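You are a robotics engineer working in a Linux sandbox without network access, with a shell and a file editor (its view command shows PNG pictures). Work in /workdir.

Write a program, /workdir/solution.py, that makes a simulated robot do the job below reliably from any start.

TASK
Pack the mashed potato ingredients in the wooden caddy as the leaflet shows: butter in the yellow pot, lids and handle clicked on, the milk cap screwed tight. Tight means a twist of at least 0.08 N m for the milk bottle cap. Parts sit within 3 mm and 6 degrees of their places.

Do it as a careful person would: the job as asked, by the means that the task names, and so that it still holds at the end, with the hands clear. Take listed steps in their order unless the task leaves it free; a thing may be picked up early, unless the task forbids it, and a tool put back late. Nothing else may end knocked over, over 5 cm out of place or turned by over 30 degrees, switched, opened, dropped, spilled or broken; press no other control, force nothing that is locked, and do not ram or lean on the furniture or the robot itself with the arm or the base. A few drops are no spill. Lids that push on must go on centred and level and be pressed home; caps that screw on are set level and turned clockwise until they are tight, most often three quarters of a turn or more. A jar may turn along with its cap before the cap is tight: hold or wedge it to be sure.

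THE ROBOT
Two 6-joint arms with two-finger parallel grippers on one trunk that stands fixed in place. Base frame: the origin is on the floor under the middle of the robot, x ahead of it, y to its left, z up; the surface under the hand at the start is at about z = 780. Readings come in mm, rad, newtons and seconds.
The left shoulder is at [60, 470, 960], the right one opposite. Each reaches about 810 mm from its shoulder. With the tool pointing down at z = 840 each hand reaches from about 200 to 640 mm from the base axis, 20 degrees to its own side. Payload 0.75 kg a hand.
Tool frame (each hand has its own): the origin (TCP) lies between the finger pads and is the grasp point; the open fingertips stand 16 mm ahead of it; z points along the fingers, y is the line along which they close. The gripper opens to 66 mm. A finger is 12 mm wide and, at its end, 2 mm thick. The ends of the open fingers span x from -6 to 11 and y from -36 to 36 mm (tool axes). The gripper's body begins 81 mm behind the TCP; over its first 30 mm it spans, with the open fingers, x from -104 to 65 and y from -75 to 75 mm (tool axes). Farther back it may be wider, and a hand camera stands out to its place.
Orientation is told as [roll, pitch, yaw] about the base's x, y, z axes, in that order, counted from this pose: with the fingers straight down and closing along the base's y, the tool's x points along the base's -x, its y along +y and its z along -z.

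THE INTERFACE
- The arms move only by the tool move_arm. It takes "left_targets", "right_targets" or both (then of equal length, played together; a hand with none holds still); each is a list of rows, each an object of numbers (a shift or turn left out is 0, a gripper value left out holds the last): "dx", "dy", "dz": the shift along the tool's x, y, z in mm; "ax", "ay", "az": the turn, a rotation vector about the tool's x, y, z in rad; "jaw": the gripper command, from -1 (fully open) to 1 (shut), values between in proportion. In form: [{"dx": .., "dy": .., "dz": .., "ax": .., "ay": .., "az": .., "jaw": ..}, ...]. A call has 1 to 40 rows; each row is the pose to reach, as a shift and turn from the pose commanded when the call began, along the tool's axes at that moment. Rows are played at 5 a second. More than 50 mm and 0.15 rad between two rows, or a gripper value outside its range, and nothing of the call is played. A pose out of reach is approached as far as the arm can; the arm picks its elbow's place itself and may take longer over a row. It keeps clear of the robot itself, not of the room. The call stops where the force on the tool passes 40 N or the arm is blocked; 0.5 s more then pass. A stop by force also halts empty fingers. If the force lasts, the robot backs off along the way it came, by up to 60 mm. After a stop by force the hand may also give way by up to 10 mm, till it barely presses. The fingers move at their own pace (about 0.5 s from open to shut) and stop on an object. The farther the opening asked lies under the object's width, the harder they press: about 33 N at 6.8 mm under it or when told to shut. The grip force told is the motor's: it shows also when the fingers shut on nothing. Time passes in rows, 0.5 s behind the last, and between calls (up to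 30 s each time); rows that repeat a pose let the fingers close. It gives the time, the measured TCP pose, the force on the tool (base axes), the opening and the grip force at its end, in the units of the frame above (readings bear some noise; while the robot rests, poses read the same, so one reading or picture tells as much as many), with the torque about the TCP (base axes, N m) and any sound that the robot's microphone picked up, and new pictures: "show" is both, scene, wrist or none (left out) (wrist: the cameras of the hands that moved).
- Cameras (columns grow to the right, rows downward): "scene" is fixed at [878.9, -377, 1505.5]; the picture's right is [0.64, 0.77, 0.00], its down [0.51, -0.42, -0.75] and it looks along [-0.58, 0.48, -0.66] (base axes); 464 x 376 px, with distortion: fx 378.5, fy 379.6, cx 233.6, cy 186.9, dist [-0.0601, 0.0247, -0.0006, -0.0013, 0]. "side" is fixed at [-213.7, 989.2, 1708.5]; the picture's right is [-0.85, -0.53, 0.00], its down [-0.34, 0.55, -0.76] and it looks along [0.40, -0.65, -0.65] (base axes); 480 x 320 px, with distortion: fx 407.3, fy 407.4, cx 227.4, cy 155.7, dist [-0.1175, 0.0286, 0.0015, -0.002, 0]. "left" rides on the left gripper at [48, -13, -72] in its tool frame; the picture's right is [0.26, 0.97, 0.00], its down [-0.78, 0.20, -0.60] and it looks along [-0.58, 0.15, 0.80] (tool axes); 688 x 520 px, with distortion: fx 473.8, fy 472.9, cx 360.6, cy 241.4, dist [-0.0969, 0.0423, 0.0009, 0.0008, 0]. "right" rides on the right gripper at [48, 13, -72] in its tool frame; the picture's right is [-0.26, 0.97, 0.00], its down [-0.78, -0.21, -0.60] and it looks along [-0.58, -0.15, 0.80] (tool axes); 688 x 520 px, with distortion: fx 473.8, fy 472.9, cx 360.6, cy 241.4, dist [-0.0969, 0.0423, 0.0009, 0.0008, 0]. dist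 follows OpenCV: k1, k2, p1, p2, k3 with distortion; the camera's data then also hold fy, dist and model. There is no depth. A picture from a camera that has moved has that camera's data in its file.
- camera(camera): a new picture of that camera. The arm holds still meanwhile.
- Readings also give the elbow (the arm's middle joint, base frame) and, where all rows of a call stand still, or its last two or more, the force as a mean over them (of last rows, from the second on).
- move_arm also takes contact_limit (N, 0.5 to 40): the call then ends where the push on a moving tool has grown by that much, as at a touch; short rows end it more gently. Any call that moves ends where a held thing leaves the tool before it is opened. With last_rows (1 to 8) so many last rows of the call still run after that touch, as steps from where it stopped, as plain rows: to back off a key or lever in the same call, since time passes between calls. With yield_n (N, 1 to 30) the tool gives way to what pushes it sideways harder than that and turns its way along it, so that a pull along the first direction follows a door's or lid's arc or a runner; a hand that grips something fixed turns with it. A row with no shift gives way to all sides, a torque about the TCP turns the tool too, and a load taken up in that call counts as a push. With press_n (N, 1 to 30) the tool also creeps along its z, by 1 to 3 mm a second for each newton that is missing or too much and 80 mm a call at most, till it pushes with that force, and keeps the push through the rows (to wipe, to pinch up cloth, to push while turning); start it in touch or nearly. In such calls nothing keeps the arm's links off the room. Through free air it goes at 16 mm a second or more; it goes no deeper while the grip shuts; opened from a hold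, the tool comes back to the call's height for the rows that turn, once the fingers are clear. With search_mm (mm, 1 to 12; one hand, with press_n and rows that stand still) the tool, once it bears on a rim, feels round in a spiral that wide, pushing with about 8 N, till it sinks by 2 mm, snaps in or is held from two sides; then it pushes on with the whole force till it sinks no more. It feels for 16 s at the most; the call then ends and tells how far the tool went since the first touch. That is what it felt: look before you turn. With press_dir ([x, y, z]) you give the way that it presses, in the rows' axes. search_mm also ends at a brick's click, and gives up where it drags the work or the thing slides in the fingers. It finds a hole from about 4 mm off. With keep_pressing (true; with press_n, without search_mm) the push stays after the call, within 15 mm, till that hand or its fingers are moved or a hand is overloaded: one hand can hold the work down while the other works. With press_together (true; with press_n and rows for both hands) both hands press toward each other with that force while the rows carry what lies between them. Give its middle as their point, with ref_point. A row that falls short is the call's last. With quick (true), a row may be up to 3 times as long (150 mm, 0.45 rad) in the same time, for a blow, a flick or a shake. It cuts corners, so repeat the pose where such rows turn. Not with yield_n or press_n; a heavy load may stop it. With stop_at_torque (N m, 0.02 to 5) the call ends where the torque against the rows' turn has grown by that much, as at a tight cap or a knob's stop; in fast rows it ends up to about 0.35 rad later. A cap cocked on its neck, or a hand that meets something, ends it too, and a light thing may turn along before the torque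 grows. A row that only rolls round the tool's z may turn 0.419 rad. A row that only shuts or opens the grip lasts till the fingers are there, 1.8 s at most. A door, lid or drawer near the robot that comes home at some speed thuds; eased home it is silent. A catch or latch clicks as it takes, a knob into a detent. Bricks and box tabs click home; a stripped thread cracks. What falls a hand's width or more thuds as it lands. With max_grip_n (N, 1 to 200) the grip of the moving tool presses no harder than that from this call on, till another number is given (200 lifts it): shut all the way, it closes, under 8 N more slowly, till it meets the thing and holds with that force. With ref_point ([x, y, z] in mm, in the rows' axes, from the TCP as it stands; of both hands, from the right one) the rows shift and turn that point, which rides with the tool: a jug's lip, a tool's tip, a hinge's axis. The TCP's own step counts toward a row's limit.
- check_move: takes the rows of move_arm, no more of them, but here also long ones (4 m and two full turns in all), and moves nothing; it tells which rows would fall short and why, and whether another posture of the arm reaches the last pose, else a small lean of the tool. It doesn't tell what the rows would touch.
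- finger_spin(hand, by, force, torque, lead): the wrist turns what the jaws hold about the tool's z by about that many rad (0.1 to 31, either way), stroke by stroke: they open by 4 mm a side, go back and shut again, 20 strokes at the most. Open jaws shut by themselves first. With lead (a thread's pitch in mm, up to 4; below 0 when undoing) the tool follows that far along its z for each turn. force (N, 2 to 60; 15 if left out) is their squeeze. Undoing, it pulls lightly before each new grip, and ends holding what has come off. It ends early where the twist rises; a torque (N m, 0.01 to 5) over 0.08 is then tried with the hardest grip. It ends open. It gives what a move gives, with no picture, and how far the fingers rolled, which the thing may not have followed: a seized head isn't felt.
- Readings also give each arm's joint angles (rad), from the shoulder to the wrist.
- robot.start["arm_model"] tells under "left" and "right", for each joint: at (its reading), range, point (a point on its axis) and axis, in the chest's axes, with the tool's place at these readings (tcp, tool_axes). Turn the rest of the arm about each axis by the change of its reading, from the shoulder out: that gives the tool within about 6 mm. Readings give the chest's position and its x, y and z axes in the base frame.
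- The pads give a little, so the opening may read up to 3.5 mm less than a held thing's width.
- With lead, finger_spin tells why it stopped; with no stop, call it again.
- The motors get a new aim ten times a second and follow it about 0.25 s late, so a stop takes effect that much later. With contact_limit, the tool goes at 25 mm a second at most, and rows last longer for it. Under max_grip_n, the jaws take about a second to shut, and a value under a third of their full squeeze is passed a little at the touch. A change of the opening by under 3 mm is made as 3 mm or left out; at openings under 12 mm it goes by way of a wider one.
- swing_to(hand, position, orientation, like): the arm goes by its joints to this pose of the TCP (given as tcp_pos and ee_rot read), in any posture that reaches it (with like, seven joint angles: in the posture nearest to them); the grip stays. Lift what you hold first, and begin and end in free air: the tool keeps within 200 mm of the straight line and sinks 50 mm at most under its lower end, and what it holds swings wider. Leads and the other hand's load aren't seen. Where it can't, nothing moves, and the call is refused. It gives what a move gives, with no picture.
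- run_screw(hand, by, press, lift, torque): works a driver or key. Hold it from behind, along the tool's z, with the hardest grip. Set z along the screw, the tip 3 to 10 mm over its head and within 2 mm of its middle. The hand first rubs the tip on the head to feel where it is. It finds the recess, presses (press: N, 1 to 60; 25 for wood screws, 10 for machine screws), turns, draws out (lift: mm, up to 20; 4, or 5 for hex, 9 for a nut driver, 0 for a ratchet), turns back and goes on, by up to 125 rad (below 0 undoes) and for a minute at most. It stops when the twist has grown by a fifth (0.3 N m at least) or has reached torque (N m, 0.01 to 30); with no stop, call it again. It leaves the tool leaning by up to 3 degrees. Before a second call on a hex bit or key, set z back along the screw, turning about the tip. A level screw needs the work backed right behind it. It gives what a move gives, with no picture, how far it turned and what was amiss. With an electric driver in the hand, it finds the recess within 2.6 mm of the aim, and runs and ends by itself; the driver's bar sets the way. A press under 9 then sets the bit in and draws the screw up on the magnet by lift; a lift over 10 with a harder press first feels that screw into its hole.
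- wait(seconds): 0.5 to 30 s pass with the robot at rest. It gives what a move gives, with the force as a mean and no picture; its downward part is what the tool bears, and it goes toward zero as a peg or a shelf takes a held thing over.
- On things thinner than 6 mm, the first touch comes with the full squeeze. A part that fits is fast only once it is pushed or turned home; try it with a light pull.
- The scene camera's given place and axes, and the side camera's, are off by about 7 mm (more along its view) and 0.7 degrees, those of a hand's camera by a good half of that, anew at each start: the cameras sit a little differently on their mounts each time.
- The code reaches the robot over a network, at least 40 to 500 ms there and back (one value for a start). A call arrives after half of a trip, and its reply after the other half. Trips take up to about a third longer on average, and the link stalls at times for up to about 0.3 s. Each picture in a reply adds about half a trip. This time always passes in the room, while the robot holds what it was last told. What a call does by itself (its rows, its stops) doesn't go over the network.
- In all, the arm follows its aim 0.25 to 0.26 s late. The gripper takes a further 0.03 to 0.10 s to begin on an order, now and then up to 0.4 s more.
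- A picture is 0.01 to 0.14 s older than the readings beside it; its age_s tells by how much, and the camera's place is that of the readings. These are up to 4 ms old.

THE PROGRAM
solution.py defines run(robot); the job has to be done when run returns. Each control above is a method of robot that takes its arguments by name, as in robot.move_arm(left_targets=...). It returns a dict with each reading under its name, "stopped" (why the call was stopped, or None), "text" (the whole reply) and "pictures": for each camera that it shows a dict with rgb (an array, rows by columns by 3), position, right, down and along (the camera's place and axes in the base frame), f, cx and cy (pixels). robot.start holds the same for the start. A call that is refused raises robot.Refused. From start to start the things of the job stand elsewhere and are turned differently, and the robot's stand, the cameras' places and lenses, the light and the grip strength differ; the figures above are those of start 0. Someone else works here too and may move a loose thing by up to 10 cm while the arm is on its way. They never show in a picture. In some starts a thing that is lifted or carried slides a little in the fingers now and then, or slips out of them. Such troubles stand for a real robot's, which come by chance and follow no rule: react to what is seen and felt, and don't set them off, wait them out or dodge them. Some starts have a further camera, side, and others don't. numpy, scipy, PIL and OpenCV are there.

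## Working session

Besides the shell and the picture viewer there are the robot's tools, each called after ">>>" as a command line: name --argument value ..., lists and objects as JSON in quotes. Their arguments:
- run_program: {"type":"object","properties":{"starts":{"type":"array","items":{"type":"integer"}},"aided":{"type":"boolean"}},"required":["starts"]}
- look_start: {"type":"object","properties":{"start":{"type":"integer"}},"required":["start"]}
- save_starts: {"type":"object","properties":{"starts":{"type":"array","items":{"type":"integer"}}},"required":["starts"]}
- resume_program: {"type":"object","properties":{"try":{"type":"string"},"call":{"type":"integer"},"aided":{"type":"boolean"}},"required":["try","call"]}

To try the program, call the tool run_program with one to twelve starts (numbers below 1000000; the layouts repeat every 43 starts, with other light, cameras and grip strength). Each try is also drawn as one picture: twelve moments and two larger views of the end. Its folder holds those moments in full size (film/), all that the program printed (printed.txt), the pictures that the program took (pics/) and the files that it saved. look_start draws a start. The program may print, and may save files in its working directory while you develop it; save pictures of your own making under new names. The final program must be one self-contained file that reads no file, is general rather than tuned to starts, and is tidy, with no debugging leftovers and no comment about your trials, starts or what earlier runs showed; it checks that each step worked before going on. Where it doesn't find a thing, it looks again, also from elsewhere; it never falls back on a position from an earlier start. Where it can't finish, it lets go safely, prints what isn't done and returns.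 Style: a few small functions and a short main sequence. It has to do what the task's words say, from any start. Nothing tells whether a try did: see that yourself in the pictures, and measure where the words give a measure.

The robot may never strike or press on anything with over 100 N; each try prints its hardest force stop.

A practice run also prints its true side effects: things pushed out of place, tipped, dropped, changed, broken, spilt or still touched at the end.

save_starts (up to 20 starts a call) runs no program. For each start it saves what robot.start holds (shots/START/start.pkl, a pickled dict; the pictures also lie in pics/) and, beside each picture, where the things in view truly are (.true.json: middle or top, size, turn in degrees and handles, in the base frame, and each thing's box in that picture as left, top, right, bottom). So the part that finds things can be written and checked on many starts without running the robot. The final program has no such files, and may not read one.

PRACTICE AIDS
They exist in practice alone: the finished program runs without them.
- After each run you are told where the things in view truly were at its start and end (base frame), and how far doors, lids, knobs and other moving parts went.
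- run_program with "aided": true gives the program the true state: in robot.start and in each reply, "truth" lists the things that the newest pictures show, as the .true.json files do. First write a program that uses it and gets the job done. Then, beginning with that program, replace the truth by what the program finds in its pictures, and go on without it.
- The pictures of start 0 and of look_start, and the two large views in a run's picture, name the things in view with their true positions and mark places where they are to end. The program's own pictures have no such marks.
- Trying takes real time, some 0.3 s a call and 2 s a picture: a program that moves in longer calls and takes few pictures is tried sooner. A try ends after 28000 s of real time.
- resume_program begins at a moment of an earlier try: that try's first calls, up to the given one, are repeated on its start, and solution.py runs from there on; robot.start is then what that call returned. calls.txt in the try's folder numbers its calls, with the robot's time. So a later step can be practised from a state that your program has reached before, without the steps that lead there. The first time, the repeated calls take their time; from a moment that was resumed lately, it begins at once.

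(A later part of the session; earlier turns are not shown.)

```bash
cd /workdir && cat src/i_carry.py && cat src/h_grip.py
```

```text
# ---------------------------------------------------------------- taking and leaving parts

def hovers(bench, arm, part, grip):
    """Postures over the part from which the open hand's camera sees it well."""
    bodies, lead = bench.obstacles() + arm.other.bodies, part.height - part.hold + 28
    options = [(abs(x) / 40 + abs(y) / 30 + abs(z) / 20, arm.angles(part.pose @ grip @ pose([15 + x, y, z - lead])))
               for x, y, z in corners((0, -15, 15, -30), (0, -20, 20), (0, -20, 12))]
    return choices(options, lambda q: 0 if arm.room(q) > 0 and clearance(arm.dots(q), bodies) > 4 else np.inf, 0.06)


def spot(bench, part, view):
    """Measures the pose of a resting part in a view; tells whether it is there."""
    if part.packed:
        part.pose = part.home @ pose((inverse(part.home) @ part.pose)[:3, 3] * [1, 1, 0])
    doubt = part.rest_doubt(part.pose, 3)
    doubt[2, 2] = 0.1 if part.packed else doubt[2, 2] + 2.25

    def search(guess):
        fit = Search(part.shape, guess, doubt, [view], bench.obstacles(part))
        agreement = np.exp(-np.sum((fit.pose - part.pose)[:2, 3] ** 2) / 32)
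        expected = 0.15 * agreement - 0.1 * part.packed * (1 - agreement)
        return fit.quality * part.credit(view, fit.pose) + expected - 3 / max(fit.count - 10, 1), fit

    merit, fit = search(part.pose)
    if merit < 0.7:
        merit, fit = max([(merit, fit), *map(search, part.pose @ part.strays)], key=first)
    note(view, 'spot', part, fit)  # dev
    if merit < 0.51 - part.leniency:
        return False
    part.pose = fit.pose
    if isinstance(part, Round) and part.pose[2, 2] < 0.3:
        _, flipped = search(part.pose @ pose(part.height * Z, DOWN))
        if flipped.quality * flipped.count > fit.quality * fit.count:
            part.pose = flipped.pose
            raise Trouble(f"the {part.name} lies the other way round")
    return True


def approaches(bench, part, carry):
    """Measures a part from close by and brings the open fingers to it; yields the pose in which they are to hold it."""
    arm, lean = carry.arm, inverse(part.pose) @ carry.start
    park(bench, arm.other)
    arm.set_jaws(OPEN)
    for q in islice(hovers(bench, arm, part, lean @ carry.grip), 2) if carry.cost < np.inf else ():
        travel(bench, arm, q)
        view = look(arm)
        part.failed_grips.append(carry.start @ carry.grip)
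        if (not part.packed or track(bench, view)) and spot(bench, part, view):
            tool = part.pose @ lean @ carry.grip
            before = tool @ pose(-(part.height - part.hold + 12) * Z)
            arm.reach(before, gap=part.width + 14)
            arm.trim(before, 1.5)
            arm.reach(tool, 2.5)
            arm.trim(tool, 1.2)
            tell('grip', to_twist(inverse(tool) @ arm.tool), arm)  # dev
            yield part.pose @ lean
    if not part.packed:
        part.lose(part.pose)
    raise Trouble(f"the {part.name} is not where it was, or out of reach")


def fills(arm, part):
    """Whether the fingers stand as they do on this part."""
    return part.width - 2.5 - 0.12 * part.width < arm.gap < part.width + 2.5


def take(bench, part, carry):
    """Grips a part; gives the arm that holds it."""
    arm, grip = carry.arm, carry.grip
    for T in approaches(bench, part, carry):
        arm.set_jaws(0, max_grip_n=part.squeeze)
        if fills(arm, part):
            part.failed_grips, part.leniency = part.failed_grips[:-1], 0
            grasp = inverse(arm.tool) @ T
            centre = apply(grasp, apply(grip, PAD))
            square = np.cross(grasp[:3, :3] @ grip[:3, 1], Y) * isinstance(part, (Divider, Cube))
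            arm.held, arm.grasp, arm.heard = part, pose(centre * [1, 0, 1], turn(square)) @ pose(-centre) @ grasp, ""
            return arm
        withdraw(arm, part)
        part.missed.append(part.pose)


def drag(bench, part):
    """Draws a flat part out from beside the robot's stand, where the fingers cannot get round it, with their tips."""
    arm, bodies = bench.arms[int(part.pose[1, 3] < 0)], bench.obstacles(part)
    grip = grip_pose((part.height + 14) * Z, 0, -0.2)
    twins = reaches(arm, spins(part.pose, np.pi / 12), grip, 25)
    cost, start = cheapest(twins, lambda T: crowding(arm, part, T, grip, OPEN, bodies))
    T = next(approaches(bench, part, Carry(cost, arm, grip, part.pose if start is None else start, None)))
    way = max((40 * turn(heading * Z) @ X for heading in (0, 0.4, -0.4, 0.8, -0.8)),
              key=lambda way: clearance(apply(T, part.dots) + way + 8 * Z, bodies, 7))
    arm.set_jaws(10)
    arm.reach(shifted(arm.tool, -(8 + len(part.missed)) * Z), 2)
    arm.bear(arm.straight(shifted(arm.tool, way), 3), -8 * Z)
    tell('dragged', to_twist(inverse(T @ grip) @ arm.tool), arm)  # dev
    arm.reach(shifted(arm.tool, 25 * Z))
    part.pose = shifted(T, way)


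def withdraw(arm, part):
    arm.set_jaws(part.width + part.opening)
    arm.reach(arm.tool @ pose(-(part.height - part.hold + 20) * Z), 4)
    arm.set_jaws(OPEN)


def release(arm):
    part, arm.held = arm.held, None
    part.pose = arm.tool @ arm.grasp
    withdraw(arm, part)


def hover(bench, arm, end):
    travel(bench, arm, arm.angles(shifted(end, (arm.held.depth + 15) * Z) @ inverse(arm.grasp)))


def lift_to(bench, arm, end):
    """Lifts the held part clear and carries it to above a pose."""
    arm.reach(shifted(arm.tool, (20 if isinstance(arm.held, Round) else 32) * Z), 4)
    hover(bench, arm, end)


def offer(bench, arm, part):
    """A pose between the arms, leaning to the free one, in which that one can take the part from the other."""
    giver, taker = copy(arm), copy(arm.other)
    middle, taker.other = (giver.base + taker.base)[:3, 3] / 2 + 280 * X, giver
    poses = [pose(middle, turn(yaw * Z) @ turn(arm.side * roll * X)) for yaw, roll in product(TILTS[2:27:3], (0.6, 0.8, 1))]

    def surcharge(T):
        giver.joints = arm.angles(T @ inverse(arm.grasp))
        return stance(bench, taker, part, T, T).cost

    cost, end = cheapest(reaches(arm, np.vstack([spins(T, np.pi) for T in poses]), inverse(arm.grasp), 0), surcharge)
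    print('offer', arm.hand, '%.2f' % cost, inverse(arm.grasp).round(2).tolist(), arm.gap, end is not None and fmt(end[:3, 2] * 10))  # dev
    if end is None:
        raise Trouble(f"the {part.name} cannot be handed over")
    return end


def hand_over(bench, part):
    """Picks a fallen divider up and holds it out till the other hand has taken it; gives that hand's plan."""
    plank, fallen, part.pose = Plank(part), part.pose, None
    try:
        giver = take(bench, plank, best_stance(bench, plank, fallen, fallen))
        lift_to(bench, giver, shifted(offer(bench, giver, part), -(part.depth + 15) * Z))
        part.pose = giver.tool @ giver.grasp
        carry, direct = plan(bench, part)
        take(bench, part, carry)
    finally:
        part.lose(fallen)
    release(giver)
    park(bench, giver)
    return carry, direct


def set_down(arm, end):
    bring(arm, end, 8, 2.5)
    bring(arm, end, 0, step=2)
    arm.bear([arm.joints], -2 * Z)
    part = arm.held
    release(arm)
    part.pose = end


def watch(bench, arm, views):
    """Measures in views of the hand at rest how the part sits in it, and where its seat is; tells whether it could."""
    part, guess, fits = arm.held, arm.tool @ arm.grasp, []
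    for view in views:
        if not track(bench, view, [(part.shape, guess)]):
            return False
        view.pose = inverse(bench.caddy.pose) @ view.pose
    for view in views:
        view.pose = bench.caddy.pose @ view.pose
    slip = np.array([1.5, 0.5 if view is arm.view else 1, 2, 0.015, 0.04, 0.012])
    for scale, reach, swing in [(1, 6, 0), (2, 10, 0), (4, 14, 0)] + [(3, 8, swing) for swing in part.swings]:
        start = arm.tool @ pose(PAD, turn(swing * Y)) @ pose(-PAD) @ arm.grasp
        doubt = in_outer_frame(inverse(arm.grasp) @ pose(PAD), spread(*slip * np.where(part.slides, scale, 1)))
        fit = Search(part.shape, start, doubt + part.play, views, bench.things(), reach)
        for v in views: note(v, 'held' if v is view else None, part, fit, guess)  # dev
        fits += [(fit.quality - 0.01 * scale - 0.08 * abs(swing) ** 0.5, fit.pose)] * int(fit.found)
        if fit.found and fit.quality > 0.7:
            break
    if fits:
        arm.grasp = inverse(arm.tool) @ max(fits, key=first)[1]
    view.covers.append((part.shape, arm.tool @ arm.grasp))
    return bool(fits) and (part.seat is bench.caddy or spot(bench, part.seat, view))


def vantages(bench, arm):
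    """Postures near the present one from which the hand's camera sees the caddy and the seat past the held part."""
    part, view, bodies = arm.held, copy(arm.view), bench.obstacles() + arm.other.bodies
    view.fingers = finger_shape(arm.gap)

    def surcharge(q):
        if arm.room(q) < 0 or clearance(arm.dots(q), bodies) < min(clearance(arm.dots(arm.joints), bodies), 8):
            return np.inf
        view.pose, covers = arm.true(q) @ arm.mount, [(part.shape, arm.true(q) @ arm.grasp)]
        counts = [len(view.shown(*thing.body, bench.things(thing) + covers)) for thing in (bench.caddy, part.seat)]
        return 3 * np.maximum(1 - np.divide(counts, (100, 55)), 0).sum()

    shifts = corners(range(-75, 76, 25), range(-75, 76, 25), (0, 25, 60))
    return choices([(np.linalg.norm(by) / 100, arm.angles(shifted(arm.tool, by))) for by in shifts], surcharge, 0.08)


def sight(bench, arm):
    """Measures the held part and its place with the hand's own camera; gives the place, turned as the part is."""
    part, start = arm.held, arm.joints
    for q in islice(vantages(bench, arm), 3):
        travel(bench, arm, q)
        if watch(bench, arm, [look(arm)]):
            if tilt_of(arm, q) > 0.3:
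                raise Trouble(f"the {part.name} has swung in the fingers")
            goal = facing(arm, part.goal)
            if np.abs(q - start).max() > 0.01:
                hover(bench, arm, goal)
            return goal
    raise Trouble(f"the {part.name} or its place is not to be seen")


def facing(arm, place):
    """That place, upright and turned as the held part is."""
    return pose(place[:3, 3], levelled(arm.tool @ arm.grasp, 0)[:3, :3])


def bring(arm, goal, height, tolerance=np.inf, step=4):
    """Brings the held part to that height above a goal."""
    tool = shifted(goal, height * Z) @ inverse(arm.grasp)
    arm.reach(tool, step)
    arm.trim(tool, tolerance, tries=5 * (tolerance < np.inf))
    at('at %.0f' % height, arm, goal)  # dev


def rub(arm, place, start, end, wander):
    """Lowers the held part slowly while it wanders, so that it drops into the opening it meets."""
    tool = lambda numbers: place(*numbers) @ inverse(arm.grasp)
    arm.reach(tool(start), 3)
    arm.trim(tool(start), 1.5, 60, 2)
    arm.play([arm.angles(tool(numbers)) for numbers in start + SHARES * np.subtract(end, start) + wander])


# ---------------------------------------------------------------- choosing a grip

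Carry = namedtuple("Carry", "cost arm grip start end")


def reaches(arm, twins, grip, rise, turning=False):
    """Pairs of a cost and one of a part's twin poses at which the arm can hold it by this grip, cheapest first."""
    found = []
    for twin in twins:
        tool = twin @ grip
        q = arm.angles(tool)
        others = [shifted(tool, rise * Z)] + [twin @ pose(axes=turn(spin * Z)) @ grip for spin in (0.5, -0.5) * turning]
        room = arm.room(q) > 0 and min(arm.room(q), *(arm.room(arm.angles(T)) for T in others))
        if room > 0:
            found.append((2 * (1 + tool[2, 2]) + 0.1 * q[3] ** 2 + 0.04 * q[5] ** 2 + 10 * max(0.35 - room, 0) ** 2, twin))
    return sorted(found, key=first)


def crowding(arm, part, T, grip, gap, bodies):
    """A cost for how near the hand comes to other things when it takes or leaves the part at T."""
    tool, gap = T @ grip, round(min(gap, OPEN))
    tools = [tool, tool @ pose(-20 * Z), tool @ pose(-45 * Z), shifted(tool, 20 * Z)]
    blades = np.vstack([apply(T, finger_dots(gap)) for T in tools])
    if (blades[:, 2] - ground(blades, 3)).min() < -0.5:
        return np.inf
    q = arm.angles(tool)
    hand = np.vstack([apply(T, PALM_DOTS) for T in tools] + [apply(arm.forearm(q), FOREARM_DOTS)])
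    free = min(clearance(blades[blades[:, 2] > ground(blades) + 7], bodies, 7), arm.leeway(q, gap) / 2,
               clearance(hand, bodies + [(part.shape, T)], 20) / 2 - 2)
    failures = sum(strides(tool, failed, 20, 0.2) < 1 for failed in part.failed_grips)
    return 1.5 / free - 1.5 / 7 + failures if free > 0.5 else np.inf


def stance(bench, arm, part, start, end):
    """The cheapest way for an arm to carry a part between two poses; to stand one up, it may take it nearer the foot."""
    bodies = bench.obstacles(part, part.seat if part.kind == "cube" else None)
    giver = arm.other.bodies if arm.other.held else []
    options, best = [], Carry(np.inf, arm, None, start, end)
    starts = [(strain, spins(start @ lean, part.spin_steps[0])) for strain, lean in part.leans]
    shares = (0, 0.3, 0.6) if isinstance(part, Round) and start[2, 2] < 0.3 and not part.seated(end) else [0]
    grips = [(cost + 2 * share, pose(-share * part.hold * Z) @ grip) for cost, grip in part.grips() for share in shares]
    for (cost, grip), (strain, twins) in product(grips, starts):
        picks = reaches(arm, twins, grip, 25)
        drops = picks and reaches(arm, spins(end, part.spin_steps[1]), grip, part.depth + 15, part.kind == "cap")
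        if drops:
            options.append((cost + strain + picks[0][0] + drops[0][0], cost + strain, grip, picks, drops))
    for _, cost, grip, picks, drops in takewhile(lambda option: option[0] < best.cost, sorted(options, key=first)):
        pick = cheapest(picks, lambda T: crowding(arm, part, T, grip, part.width + 14, bodies + giver))
        if cost + pick[0] + drops[0][0] < best.cost:
            drop = cheapest(drops, lambda T: crowding(arm, part, T, grip, part.width + part.opening, bodies))
            best = min(best, Carry(cost + pick[0] + drop[0], arm, grip, pick[1], drop[1]), key=first)
    return best


def best_stance(bench, part, start, end):
    return min((stance(bench, arm, part, start, end) for arm in bench.arms if not arm.held), key=first)


def stretch(bench, *poses):
    """How far beyond its easy reach the better placed arm has to go for all these poses."""
    return max(min(max(np.linalg.norm((T - arm.base)[:2, 3]) for T in poses) for arm in bench.arms) - 560, 0)


def stations(bench, part, start, end, lying=False):
    """Free places on the board where a part can be put down on its way between two poses, the handiest first."""
    axes = [turn(spin * Z) for spin in (np.arange(4) * np.pi / 4 if part.kind == "divider" else [0])]
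    if lying:
        axes = [turn(heading * Z) @ turn(-np.pi / 2 * Y) for heading in (0.7, -0.7)]
    bodies, found = bench.obstacles(part), []
    for x, y, R in product(range(-102, 160, 20), range(-400, 401, 25), axes):
        dots = apply(pose([x, y, 0], R), part.dots)
        if (ground(dots) == 0).all() and clearance(dots * [1, 1, 0] + 20 * Z, bodies, 19) > 13:
            found.append(pose([x, y, lying * part.width / 2], R))
    way = lambda A, B: np.hypot(stretch(bench, A, B), np.linalg.norm((A - B)[:2, 3]) / 6) ** 2
    return sorted(found, key=lambda T: way(start, T) + way(T, end))


def plan(bench, part):
    """The next carry: straight to the part's place if that is handy, else to a station; tells which of the two."""
    direct = best_stance(bench, part, part.pose, part.goal)
    if direct.cost < 2.5 or part.kind == "handle":
        return direct, True
    relays = [(direct.cost - 1, direct, True)]
    for k, station in enumerate(stations(bench, part, part.pose, part.goal)[:60]):
        carry = best_stance(bench, part, part.pose, station)
        if carry.cost < min(relays, key=first)[0]:
            relays.append((carry.cost + best_stance(bench, part, station, part.goal).cost, carry, False))
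        if min(relays, key=first)[0] < 1.5 + k / 10:
            break
    if min(relays, key=first)[0] == np.inf and part.pose[2, 2] < 0.3:
        turns = [best_stance(bench, part, part.pose, T) for T in stations(bench, part, part.pose, part.goal, True)[:12]]
        relays += [(carry.cost, carry, False) for carry in turns]
    return min(relays, key=first)[1:]
```

```bash
cd /workdir && cat devlog.py | head -120; for r in runs/057_start166 runs/057_start149 runs/056_start143; do echo == $r; awk '/pack butter|== butter|butter/{f=1} f{print} /buttered/{c++; if(c>=1){getline; print; getline; print; exit}}' $r/dev.txt | tail -22 | cut -c1-200; done
```

```text
import pickle, time, resource, numpy as np
import builtins
def print(*a, **k):
    with open('dev.txt', 'a') as f: builtins.print(*a, **k, file=f)
    if str(a[0]).startswith(('Given', 'The caddy', 'wall')): builtins.print(*a, **k)
class Logged:
    def __init__(s,robot):
        s._r=robot; s.Refused=robot.Refused; s.start=robot.start; s._f=open('log.pkl','wb'); s._put("start",{},robot.start); s.n=0; s.n0=0; s.waited=0; s.t0=time.time(); s.limit=globals().get("WALL",3600); s.start0=robot.start
    def _put(s,name,kw,o):
        d={k:v for k,v in o.items() if k!='pictures'}
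        d['pictures']={c:{**{k:v for k,v in p.items() if k!='rgb'},'sig':p['rgb'][::40,::40].copy()} for c,p in o.get('pictures',{}).items()}
        pickle.dump((name,kw,d),s._f); s._f.flush()
    def note(s,**kw):
        pickle.dump(('note',kw,{}),s._f); s._f.flush()
    def __getattr__(s,name):
        f=getattr(s._r,name)
        def call(**kw):
            t=time.time(); o=f(**kw); o['wall']=time.time()-t; s.waited+=o['wall']; s.n+=1; s._put(name,kw,o)
            if time.time()-s.t0>s.limit: raise KeyboardInterrupt('wall limit')
            return o
        return call


class Light:
    def __init__(s, v):
        for k in ('pose', 'mount', 'gap', 'quality', 'items'):
            if hasattr(v, k): setattr(s, k, getattr(v, k))


def dev_start(robot):
    np.set_printoptions(suppress=True, precision=2, linewidth=200)
    robot = Logged(robot); snap = Arm.snap; robot.views = []
    def keep(arm):
        if robot.views:
            for k, (w, d) in enumerate(robot.views[:-3]):
                if isinstance(w, View): robot.views[k] = (Light(w), d)
        v = snap(arm); robot.views.append((v, dict(hand=arm.hand, q=arm.joints, call=robot.n, tag=getattr(robot, 'tag', None) if 'tag' in robot.__dict__ else None, tool=arm.tool, held=arm.held and arm.held.name, grasp=arm.grasp))); return v
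    Arm.snap = keep
    return robot


def dev_end(robot, bench):
    print('wall %.0f waited %.0f cpu %.0f MB %.0f calls %d' % (time.time() - robot.t0, robot.waited, time.process_time(), resource.getrusage(0).ru_maxrss / 1e3, robot.n))
    out = [dict(d, pose=v.pose, mount=v.mount, gap=v.gap, quality=getattr(v, "quality", None), items=getattr(v, "items", [])) for v, d in robot.views]
    pickle.dump((out, [(a.base, a.errors, a.mount, a.sightings) for a in bench.arms]), open('views.pkl', 'wb'))


def save(robot, bench, label):
    P = bench.parts
    bench.extra = bench.caddy.pose, [p.packed for p in P], 0
    state = dict(start={k: v for k, v in robot.start0.items()}, parts=[p.pose for p in P], extra=getattr(bench, 'extra', None),
                 arms=[{k: (P.index(v) if k == 'held' and v else v) for k, v in vars(a).items() if k not in ('robot', 'reply', 'other', 'view')} for a in bench.arms])
    pickle.dump(state, open('ck_%s_%d.pkl' % (label.replace(' ', '_'), robot.n + robot.n0), 'wb'))


def restore(robot, run, call):
    import glob
    state = pickle.load(open(glob.glob('/workdir/runs/%s*/ck_*_%d.pkl' % (run, call))[0], 'rb'))
    now, robot.start = robot.start, state['start']
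    robot.start0, robot.n0 = state['start'], call
    bench = Bench(robot)
    for p, T in zip(bench.parts, state['parts']): p.pose = T
    for a, d in zip(bench.arms, state['arms']):
        d.pop('play', 0); d.pop('heard', 0); vars(a).update(d); a.held = None if d['held'] is None else bench.parts[d['held']]
        if a.hand + '_tcp_pos' in now: a.read(now)
    if state['extra']:
        bench.caddy.pose, packed, _ = state['extra']
        for p, k in zip(bench.parts, packed): p.packed = k
    if abs(np.linalg.svd(bench.caddy.pose[:3, :3])[1] - 1).max() > 1e-9:
        bench.caddy.pose = levelled(bench.caddy.pose, 0)
        for p in bench.parts:
            if p.packed: p.pose = p.goal
    for a in bench.arms: a.view.mount = a.mount
    return bench


def truth_of(reply, origin):
    return {t['name']: (np.array(t['centre']) - origin, t['tilt'], t['yaw']) for t in reply.get('truth', [])}


def state(arm, goal, label=''):
    r = arm.reply; h = arm.hand
    print('   %-8s' % label, np.round(to_twist(inverse(goal) @ arm.tool @ arm.grasp) * [1, 1, 1, 57, 57, 57], 1), 'F', np.round(r[h + '_force']), 'gap %.1f' % arm.gap, ' '.join(l for l in r['text'].split('\n') if not l.startswith(('left', 'right', 'time', 'chest', 'truth')))[:200])


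def log_moves(robot):
    play = Arm.play; robot.moves = []
    def logged(arm, path, *a, **k):
        start, lag = arm.joints, arm.lag
        ok = play(arm, path, *a, **k)
        robot.moves.append((arm.hand, start, lag, np.array(path), arm.joints, k, arm.held and arm.held.name, arm.reply['time']))
        pickle.dump(robot.moves, open('moves.pkl', 'wb'))
        return ok
    Arm.play = logged


def true_of(arm, name, origin):
    return [(np.array(t['centre']) - origin, t['tilt'], t['yaw']) for t in arm.reply.get('truth', []) if t['name'] == name]


DEG = np.array([1, 1, 1, 57.3, 57.3, 57.3])


def fmt(v):
    return '[' + ' '.join('%.1f' % x for x in v) + ']'


def note(view, label, part, fit, guess=None):
    guess = part.pose if guess is None else guess
    if label: print('    %s %s q%.2f n%d' % (label, part.name, fit.quality, fit.count), fmt(to_twist(inverse(pose(guess[:3, 3])) @ fit.pose @ inverse(pose(axes=guess[:3, :3]))) * DEG))
    view.items = getattr(view, 'items', []) + [(part.name, fit.pose)]


def extra(arm):
    r = arm.reply
    return ' | '.join(l for l in r['text'].split('\n') if not l.startswith(('left_', 'right_', 'left joints', 'right joints', 'time', 'chest', 'truth')))[:250]


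def tell(label, twist, arm):
    print('   ', label, fmt(np.array(twist) * DEG), 'F', fmt(arm.reply[arm.hand + '_force']), 'gap %.1f' % arm.gap, extra(arm))
== runs/057_start166
    grip [-0.4 -0.4 0.6 0.0 -0.0 0.1] F [0.3 -0.7 -1.4] gap 65.8 
purple pot left True cost 0.00 tilt 0 t1004 call 301
    track caddy q0.72 n254 [0.1 0.5 0.3 -0.0 -0.1 -0.1]
    held purple pot q0.85 n174 [-0.2 -0.0 0.6 0.1 0.3 0.0]
    at 46 [0.8 0.6 44.8 0.2 -0.0 -0.0] F [0.1 -0.2 -1.1] gap 49.0 
    at 2 [0.0 -0.2 2.7 -0.2 0.0 -0.0] F [0.4 0.2 -1.5] gap 49.0 
    track caddy q0.76 n387 [0.2 0.3 -0.3 -0.0 0.0 -0.0]
    spot purple pot q0.82 n160 [0.3 -0.4 0.8 -0.1 0.2 0.1]
    off purple pot [0.3 -0.6 0.8]
    TRUE purple pot [-36.4 74.3 6.0 62.0] tilt 0
    spot butter q0.91 n58 [0.9 -0.4 -0.3 -0.0 0.1 1.9]
    grip [0.8 0.3 0.9 0.1 0.2 -0.1] F [2.9 -1.0 -0.7] gap 38.8 
butter left True cost 0.01 tilt 0 t1053 call 321
    track caddy q0.80 n239 [-0.7 -1.0 0.6 0.0 0.2 0.2]
    held butter q0.85 n51 [0.0 -0.3 -0.4 -0.7 -0.8 -0.1]
    spot yellow pot q0.90 n115 [0.1 -0.0 0.4 -0.1 -0.0 0.0]
    at 46 [0.6 -0.3 47.2 -0.0 -0.1 -0.0] F [-2.4 4.1 -1.5] gap 24.1 
    at 18 [0.1 0.6 16.3 0.1 0.1 -0.0] F [0.5 0.9 -1.6] gap 24.1 
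    track caddy q0.81 n260 [0.3 0.1 -0.6 0.0 -0.3 0.0]
    buttered True
    TRUE butter [35.2 4.8 22.0 47.0] tilt 0
    TRUE yellow pot [36.0 0.7 6.0 62.0] tilt 0
== runs/057_start149
    grip [-0.5 -0.4 -0.5 0.1 -0.2 -0.2] F [0.6 0.4 -0.9] gap 65.9 
purple pot left True cost 1.69 tilt 45 t1064 call 379
    track caddy q0.79 n227 [1.2 0.7 0.4 -0.0 -0.1 -0.4]
    held purple pot q0.74 n131 [-0.3 0.3 -0.7 0.4 0.7 0.1]
    at 46 [-2.0 0.6 45.9 0.2 0.0 -0.0] F [0.3 -0.8 -1.1] gap 48.9 
    at 2 [0.8 -0.4 2.1 -0.1 -0.2 -0.0] F [0.2 0.0 -1.2] gap 48.9 
    track caddy q0.76 n190 [-0.6 0.1 -0.4 0.3 0.3 0.1]
    spot purple pot q0.77 n124 [0.9 -0.0 0.2 -0.3 0.0 -0.0]
    off purple pot [1.7 -0.5 0.2]
    TRUE purple pot [-33.4 74.2 6.0 62.0] tilt 0
    spot butter q0.87 n59 [-0.2 -1.2 -0.8 -0.2 -0.1 -1.9]
    grip [0.3 -0.5 -1.1 -0.0 0.0 -0.1] F [-3.4 1.0 -0.4] gap 38.9 
butter left True cost 1.25 tilt 25 t1119 call 399
    track caddy q0.78 n234 [-1.4 -0.3 0.1 -0.3 0.0 0.0]
    held butter q0.88 n53 [0.7 -3.4 -0.0 -3.3 -0.8 -0.0]
    spot yellow pot q0.78 n84 [0.2 0.1 0.2 0.0 0.1 0.0]
    at 46 [-0.8 -0.5 45.1 0.2 0.2 0.0] F [1.9 -1.7 0.5] gap 24.1 
    at 17 [-1.0 -0.4 17.9 -0.0 0.1 -0.0] F [-2.2 1.9 -1.4] gap 24.1 
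    track caddy q0.77 n227 [0.3 -0.3 -0.3 -0.2 -0.3 0.1]
    buttered True
    TRUE butter [39.1 2.6 22.0 47.0] tilt 0
    TRUE yellow pot [39.0 0.6 6.0 62.0] tilt 0
== runs/056_start143
    grip [-0.3 -0.7 -1.1 0.1 0.2 -0.1] F [0.0 0.3 0.3] gap 66.0 
purple pot left True cost 0.01 tilt 0 t778 call 260
    track caddy q0.77 n297 [-0.5 0.1 0.8 -0.1 0.1 -0.1]
    held purple pot q0.88 n174 [-0.1 -0.0 0.5 0.1 -0.0 0.0]
    at 46 [-0.4 -0.5 46.4 0.0 0.0 -0.0] F [0.9 -1.5 -1.0] gap 48.8 
    at 2 [-0.4 0.4 1.2 0.1 0.0 -0.0] F [-1.6 -0.3 -1.3] gap 48.8 
    track caddy q0.78 n403 [0.3 0.0 -0.2 -0.1 0.2 0.0]
    spot purple pot q0.88 n178 [-0.3 -0.5 0.8 0.1 0.0 0.1]
    off purple pot [-0.6 -0.1 0.8]
    TRUE purple pot [-36.4 74.3 6.0 62.0] tilt 0
    spot butter q0.91 n58 [-0.0 0.9 -0.2 -0.1 0.0 0.4]
    grip [-0.6 0.2 -0.0 -0.1 -0.1 -0.1] F [1.7 -0.9 -1.0] gap 39.3 
butter left True cost 0.10 tilt 10 t814 call 276
    track caddy q0.81 n306 [-0.1 0.1 0.5 -0.0 0.0 -0.1]
    held butter q0.89 n54 [0.2 -0.7 -1.0 -1.7 -1.1 0.1]
    spot yellow pot q0.88 n119 [-0.2 0.1 0.3 0.2 0.0 0.1]
    at 46 [-0.0 -0.5 44.5 0.2 0.0 0.0] F [1.6 -4.5 0.3] gap 24.4 
    at 17 [0.1 -0.3 17.7 0.1 -0.1 0.0] F [-2.9 3.3 -1.7] gap 24.4 
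    track caddy q0.82 n291 [0.1 -0.1 -0.2 0.0 -0.1 0.2]
    buttered True
    TRUE butter [34.2 3.8 22.0 47.0] tilt 0
    TRUE yellow pot [36.0 0.7 6.0 62.0] tilt 0
```

```bash
cd /workdir && cat src/d_arm.py; sed -n 1,45p src/k_pack.py
```

```text
# ---------------------------------------------------------------- the arms

CADDY_GUESS = np.array([420.0, 0, 792])
STIFFNESS, SAG = np.array([350, 190, 450, 50, 120, 20]), 5.5e-5
ERROR_SIZES = np.array([40, 40, 8, 0.012, 0.012, 0.08, 0.04, 0.04, 0.06, 0.06, 0.07, 1, 1, 1.5, 0.004, 0.004])
VIEW_NOISE = spread(0.4, 0.4, 0.5, 0.0015, 0.0015, 0.001)


class Trouble(Exception):
    """A step did not work out."""


def jaw(gap):
    return {} if gap is None else {"jaw": float(np.clip(1 - 2 * gap / OPEN, -1, 1))}


def slack(q):
    """How far (rad) each motor's aim has to lead before friction lets its joint follow."""
    return np.array([2, 14 + 9 * np.sin(q[1]), 6, 2.5, 3, 4]) / 1000


class Arm:
    """An arm in terms of its read joint angles, and the errors that lead from these to its true pose."""

    def __init__(self, robot, hand):
        self.robot, self.hand, self.side = robot, hand, 1 if hand == "left" else -1
        model = robot.start["arm_model"][hand]
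        points = np.array(model["point"] + [model["tcp"]])[[1, 3, 5, 7]]
        self.shoulder = points[0] + robot.start["chest position"]
        self.lengths = np.linalg.norm(np.diff(points, axis=0), axis=1)
        self.base, self.errors, self.error_doubt = pose(self.shoulder - CADDY_GUESS), np.zeros(16), spread(*ERROR_SIZES)
        self.sightings, self.lag, self.held, self.grasp = [], np.zeros(6), None, np.eye(4)
        self.joints, self.other, self.heard = None, None, ""
        self.home = self.solve(pose([200, 0, 150], DOWN))
        self.read(robot.start)
        picture = robot.start["pictures"][hand]
        axes = Rotation.from_matrix(np.array([picture[key] for key in ("right", "down", "along")]).T).as_matrix()
        self.mount = inverse(self.tool) @ pose(picture["position"] - CADDY_GUESS, axes)
        self.view = View(picture, self.mount, self.gap)

    def read(self, reply):
        axes = Rotation.from_euler("xyz", reply[self.hand + "_ee_rot"]).as_matrix() @ DOWN
        joints = self.solve(pose(reply[self.hand + "_tcp_pos"] - self.shoulder, axes))
        if self.joints is not None:
            self.lag = self.lag - (joints - self.joints)
        self.joints, self.gap = joints, reply[self.hand + "_finger_gap"]
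        self.reply = reply  # dev
        self.heard += reply.get("heard") or ""

    def call(self, rows, **options):
        try:
            reply = self.robot.move_arm(**{self.hand + "_targets": rows}, **options)
        except self.robot.Refused as refusal:
            raise Trouble(refusal) from None
        self.read(reply)
        self.other.read(reply)
        return reply

    # kinematics

    def chain(self, q):
        """The tool's pose from the shoulder, for joint angles counted from the arm standing straight up."""
        swivel = turn(q[0] * Z)
        upper, fore = swivel @ turn(q[1] * Y), swivel @ turn((q[1] + q[2]) * Y)
        tool = fore @ turn(q[3] * Z) @ turn(q[4] * Y) @ turn(q[5] * Z)
        return pose(self.lengths @ [upper[:, 2], fore[:, 2], tool[:, 2]], tool)

    def solve(self, T):
        a, b, c = self.lengths
        wrist = T[:3, 3] - c * T[:3, 2]
        elbow = np.arccos(np.clip((wrist @ wrist - a * a - b * b) / (2 * a * b), -1, 1))
        swivel = np.arctan2(wrist[1], wrist[0])
        lean = np.arctan2(np.hypot(*wrist[:2]), wrist[2]) - np.arctan2(b * np.sin(elbow), a + b * np.cos(elbow))
        R = (turn(swivel * Z) @ turn((lean + elbow) * Y)).T @ T[:3, :3]
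        return np.array([swivel, lean, elbow, np.arctan2(R[1, 2], R[0, 2]), np.arccos(np.clip(R[2, 2], -1, 1)),
                         np.arctan2(R[2, 1], -R[2, 0])])

    def true(self, q, errors=None):
        e = self.errors if errors is None else errors
        return self.base @ pose(e[:3], turn([e[3], e[4], 0])) @ self.chain(q + e[5:11]) @ from_twist([*e[11:], 0])

    def angles(self, T):
        """The readings at which the tool truly is at T."""
        e = self.errors
        root = self.base @ pose(e[:3], turn([e[3], e[4], 0]))
        return self.solve(inverse(root) @ T @ inverse(from_twist([*e[11:], 0]))) - e[5:11]

    @property
    def tool(self):
        return self.true(self.joints)

    def forearm(self, q):
        wrist = self.true(q) @ pose(-self.lengths[2] * Z)
        return wrist @ pose(axes=(turn(q[3] * Z) @ turn(q[4] * Y) @ turn(q[5] * Z)).T)

    @property
    def bodies(self):
        return [(PALM + finger_shape(round(self.gap)), self.tool), (FOREARM, self.forearm(self.joints))]

    def dots(self, q):
        """Points on the forearm, the hand and what it holds."""
        own = [PALM_DOTS, finger_dots(round(self.gap))] + ([apply(self.grasp, self.held.dots)] if self.held else [])
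        return np.vstack([apply(self.true(q), np.vstack(own)), apply(self.forearm(q), FOREARM_DOTS)])

    def room(self, q):
        """How far (rad) a posture lies inside the joints' ranges and away from the stretched arm and wrist."""
        elbow = min(q[2], q[2] + self.errors[7])
        return min(elbow - 0.3, 2.8 - q[2], 1.38 - q[1], 2.2 - abs(q[0]), 1.5 - abs(q[3]), q[4] - 0.3,
                   2.15 - q[4], 2.95 - abs(q[5]))

    def leeway(self, q, gap):
        """How far (mm) the hand is from the robot's stand and the arm's column, which the robot keeps it away from."""
        x, y, z = apply(self.chain(q), np.vstack([PALM_DOTS, finger_dots(gap)])).T
        return min(np.maximum(x - 121, z + 133).min(), np.maximum(np.hypot(x, y) - 96, z + 55).min())

    # calibration

    def learn(self, camera, knowledge):
        """Takes in where the camera truly is and fits the arm's errors to all such sightings."""
        weight = knowledge @ np.linalg.inv(np.eye(6) + in_outer_frame(camera, VIEW_NOISE) @ knowledge)
        self.sightings.append((self.joints, inverse(camera @ inverse(self.mount)), weight))
        for _ in range(3 if len(self.sightings) < 5 else 1):
            normal = np.diag(ERROR_SIZES ** -2.0)
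            pull = -normal @ self.errors
            for q, back, weight in self.sightings:
                J = slopes(lambda e: self.true(q, e), self.errors, ERROR_SIZES / 1000)
                miss = to_twist(self.true(q) @ back)
                weighted = J.T @ weight / (1 + (len(self.sightings) > 4) * (miss @ weight @ miss) / 30)
                normal, pull = normal + weighted @ J, pull - weighted @ miss
            self.errors, self.error_doubt = self.errors + np.linalg.solve(normal, pull), np.linalg.inv(normal)

    def camera_doubt(self):
        J = slopes(lambda e: self.true(self.joints, e), self.errors, ERROR_SIZES / 1000)
        return J @ self.error_doubt @ J.T + in_outer_frame(self.tool @ self.mount, VIEW_NOISE)

    def snap(self):
        view = View(self.call([{}], show="wrist")["pictures"][self.hand], self.mount, self.gap)
        view.pose, view.wood, self.view = self.tool @ self.mount, self.view.wood, view
        return view

    # motion

    def aims(self, path, force=np.zeros(3)):
        """The motors' aims for a path: each joint leads by its friction's slack and by its give under a rising force."""
        last, way, aims = self.joints, np.zeros(6), []
        for k, q in enumerate(path):
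            pads = np.array([apply(self.true(q + change), PAD) for change in np.eye(7, 6) / 1000])
            q = q + (pads[:6] - pads[6]) @ force * min(k / 4, 1) / STIFFNESS
            way, last = np.clip(way + (q - last) / (slack(q) if force.any() else 0.001), -1, 1), q
            aims.append(q + way * slack(q))
        return aims

    def command(self, q):
        """The pose to ask for, given that the shoulder sags the more the farther the arm reaches."""
        return self.chain(q - np.eye(6)[1] * SAG * np.hypot(*self.chain(q)[:2, 3]))

    def drive(self, aims, gap=None):
        """Leads the motors' aim through these postures, in steps that the robot accepts."""
        last, twists = self.command(self.joints + self.lag), []
        back = inverse(last)
        for T in map(self.command, aims):
            n = int(strides(last, T, 48, 0.14)) + 1
            twists += [to_twist(back @ between(last, T, (k + 1) / n)).tolist() for k in range(n)]
            last = T
        reply = self.call([dict(zip(("dx", "dy", "dz", "ax", "ay", "az"), twist), **jaw(gap)) for twist in twists])
        self.lag = aims[-1] - self.joints
        if reply["stopped"]:
            self.lag = np.zeros(6)
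            raise Trouble(f"the {self.hand} hand was stopped: {reply['stopped']}")
        return reply

    def play(self, path, gap=None):
        """Plays postures as rows; the joints end in the middle of their slack, and a small miss is learnt as an offset."""
        aims, play, small = self.aims(path), slack(path[-1]), 0.002 + 0.04 * np.abs(path[-1] - self.joints).max()
        self.drive(aims + [aims[-1], aims[-1], path[-1]], gap)
        led = np.abs(aims[-1] - path[-1]) > 0.9 * play
        self.lag = np.clip(self.lag - led * np.clip(self.lag, -small, small), -play, play)

    def follow(self, path, gap=None):
        for k in range(0, len(path), 24):
            self.play(path[k:k + 24], gap)

    def bear(self, path, force):
        """Follows a path while pushing with a force, and lets up; gives the load and the twist felt at the path's end."""
        reply = self.drive(self.aims([path[0]] * 4 + path, np.array(force)))
        self.drive([path[-1]] * 2)
        return reply[self.hand + "_force"][2], -self.chain(self.joints)[:3, 2] @ reply[self.hand + "_torque"]

    def press(self, forces):
        """Presses straight down with one force after another, till the last part gripped is heard to snap home."""
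        for force in takewhile(lambda force: "snap" not in self.heard, forces):
            self.bear([self.joints] * 3, -force * Z)
            print('    press', force, self.heard)  # dev

    def arc(self, start, goal):
        """A smooth way through joint space."""
        poses = [self.chain(start + share * (goal - start)) for share in np.linspace(0, 1, 9)]
        worst = max(strides(A, B, 36, 0.11) for A, B in zip(poses, poses[1:]))
        t = np.linspace(0, 1, int(8 * 1.3 * worst) + 3)[1:]
        eased = t - 0.3 * np.sin(2 * np.pi * t) / (2 * np.pi)
        return [start + share * (goal - start) for share in eased]

    def straight(self, T, step):
        """A straight way for the tool, in rows of so many mm."""
        n = int(strides(self.tool, T, step, step / 300)) + 1
        return [self.angles(between(self.tool, T, (k + 1) / n)) for k in range(n)]

    def reach(self, T, step=6, gap=None):
        self.follow(self.straight(T, step), gap)

    def trim(self, T, tolerance, lever=30, tries=5):
        """Corrects the tool's pose till it is that near to T sideways, a lever's length from the tool too."""
        for _ in range(tries):
            miss = to_twist(inverse(pose(T[:3, 3])) @ self.tool @ inverse(pose(axes=T[:3, :3])))
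            if np.hypot(*miss[:2]) + lever * abs(miss[5]) < tolerance and abs(miss[2]) < 2:
                return
            self.play([self.angles(shifted(T, np.clip(miss[2], -1.5, 1.5) * Z))])

    def set_jaws(self, gap, **options):
        self.call([jaw(gap)] * 3, **options)


# ---------------------------------------------------------------- packing

TOLERANCES = {"pot": 4, "lid": 1.6, "bottle": 4, "cap": 1.4}


def leave(arm, part):
    """Lets go of a part; a loose one is first stood, with what it is fastened to, in the middle of its cell."""
    if part.kind in TOLERANCES:
        bring(arm, facing(arm, part.home), 1.5, 0.8)
    release(arm)


def deliver(bench, part):
    """Carries a part to its place, or to a station on the way."""
    if part.pose is None:
        find_again(bench, part)
    if part.closes and part.pose[2, 3] < 3 and best_stance(bench, part, part.pose, part.pose).cost == np.inf:
        drag(bench, part)
    if part.kind == "divider" and part.pose[2, 2] < 0.75:
        carry, direct = hand_over(bench, part)
    else:
        carry, direct = plan(bench, part)
        take(bench, part, carry)
    arm = carry.arm
    print(part.name, carry.arm.hand, direct, 'cost %.2f' % carry.cost, carry.grip is not None and 'tilt %.0f' % np.degrees(np.arccos(-carry.grip[2, 2])), 't%.0f' % carry.arm.reply['time'], 'call', bench.robot.n + bench.robot.n0)  # dev
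    if not (direct and part.kind == "cap" and part.seated(part.pose)):
        lift_to(bench, arm, carry.end)
    if not direct:
        return set_down(arm, carry.end)
    FITS[part.kind](bench, arm, part)
    part.packed = True
    if arm.held:
        leave(arm, part)
    part.pose = levelled(part.pose, part.goal[2, 3]) if isinstance(part, Round) else part.goal


def close_views(bench, part):
    """Views of a packed part: from a hand that is near it already, then from several sides."""
    top = apply(part.pose, circle(part.width / 2, part.height, 8)[:, :3])
    for arm in bench.arms:
        if np.linalg.norm((arm.tool - part.pose)[:3, 3]) < 100:
            yield look(arm)
    for side, heading in product((part.side, -part.side), (0.8, 0)):
```

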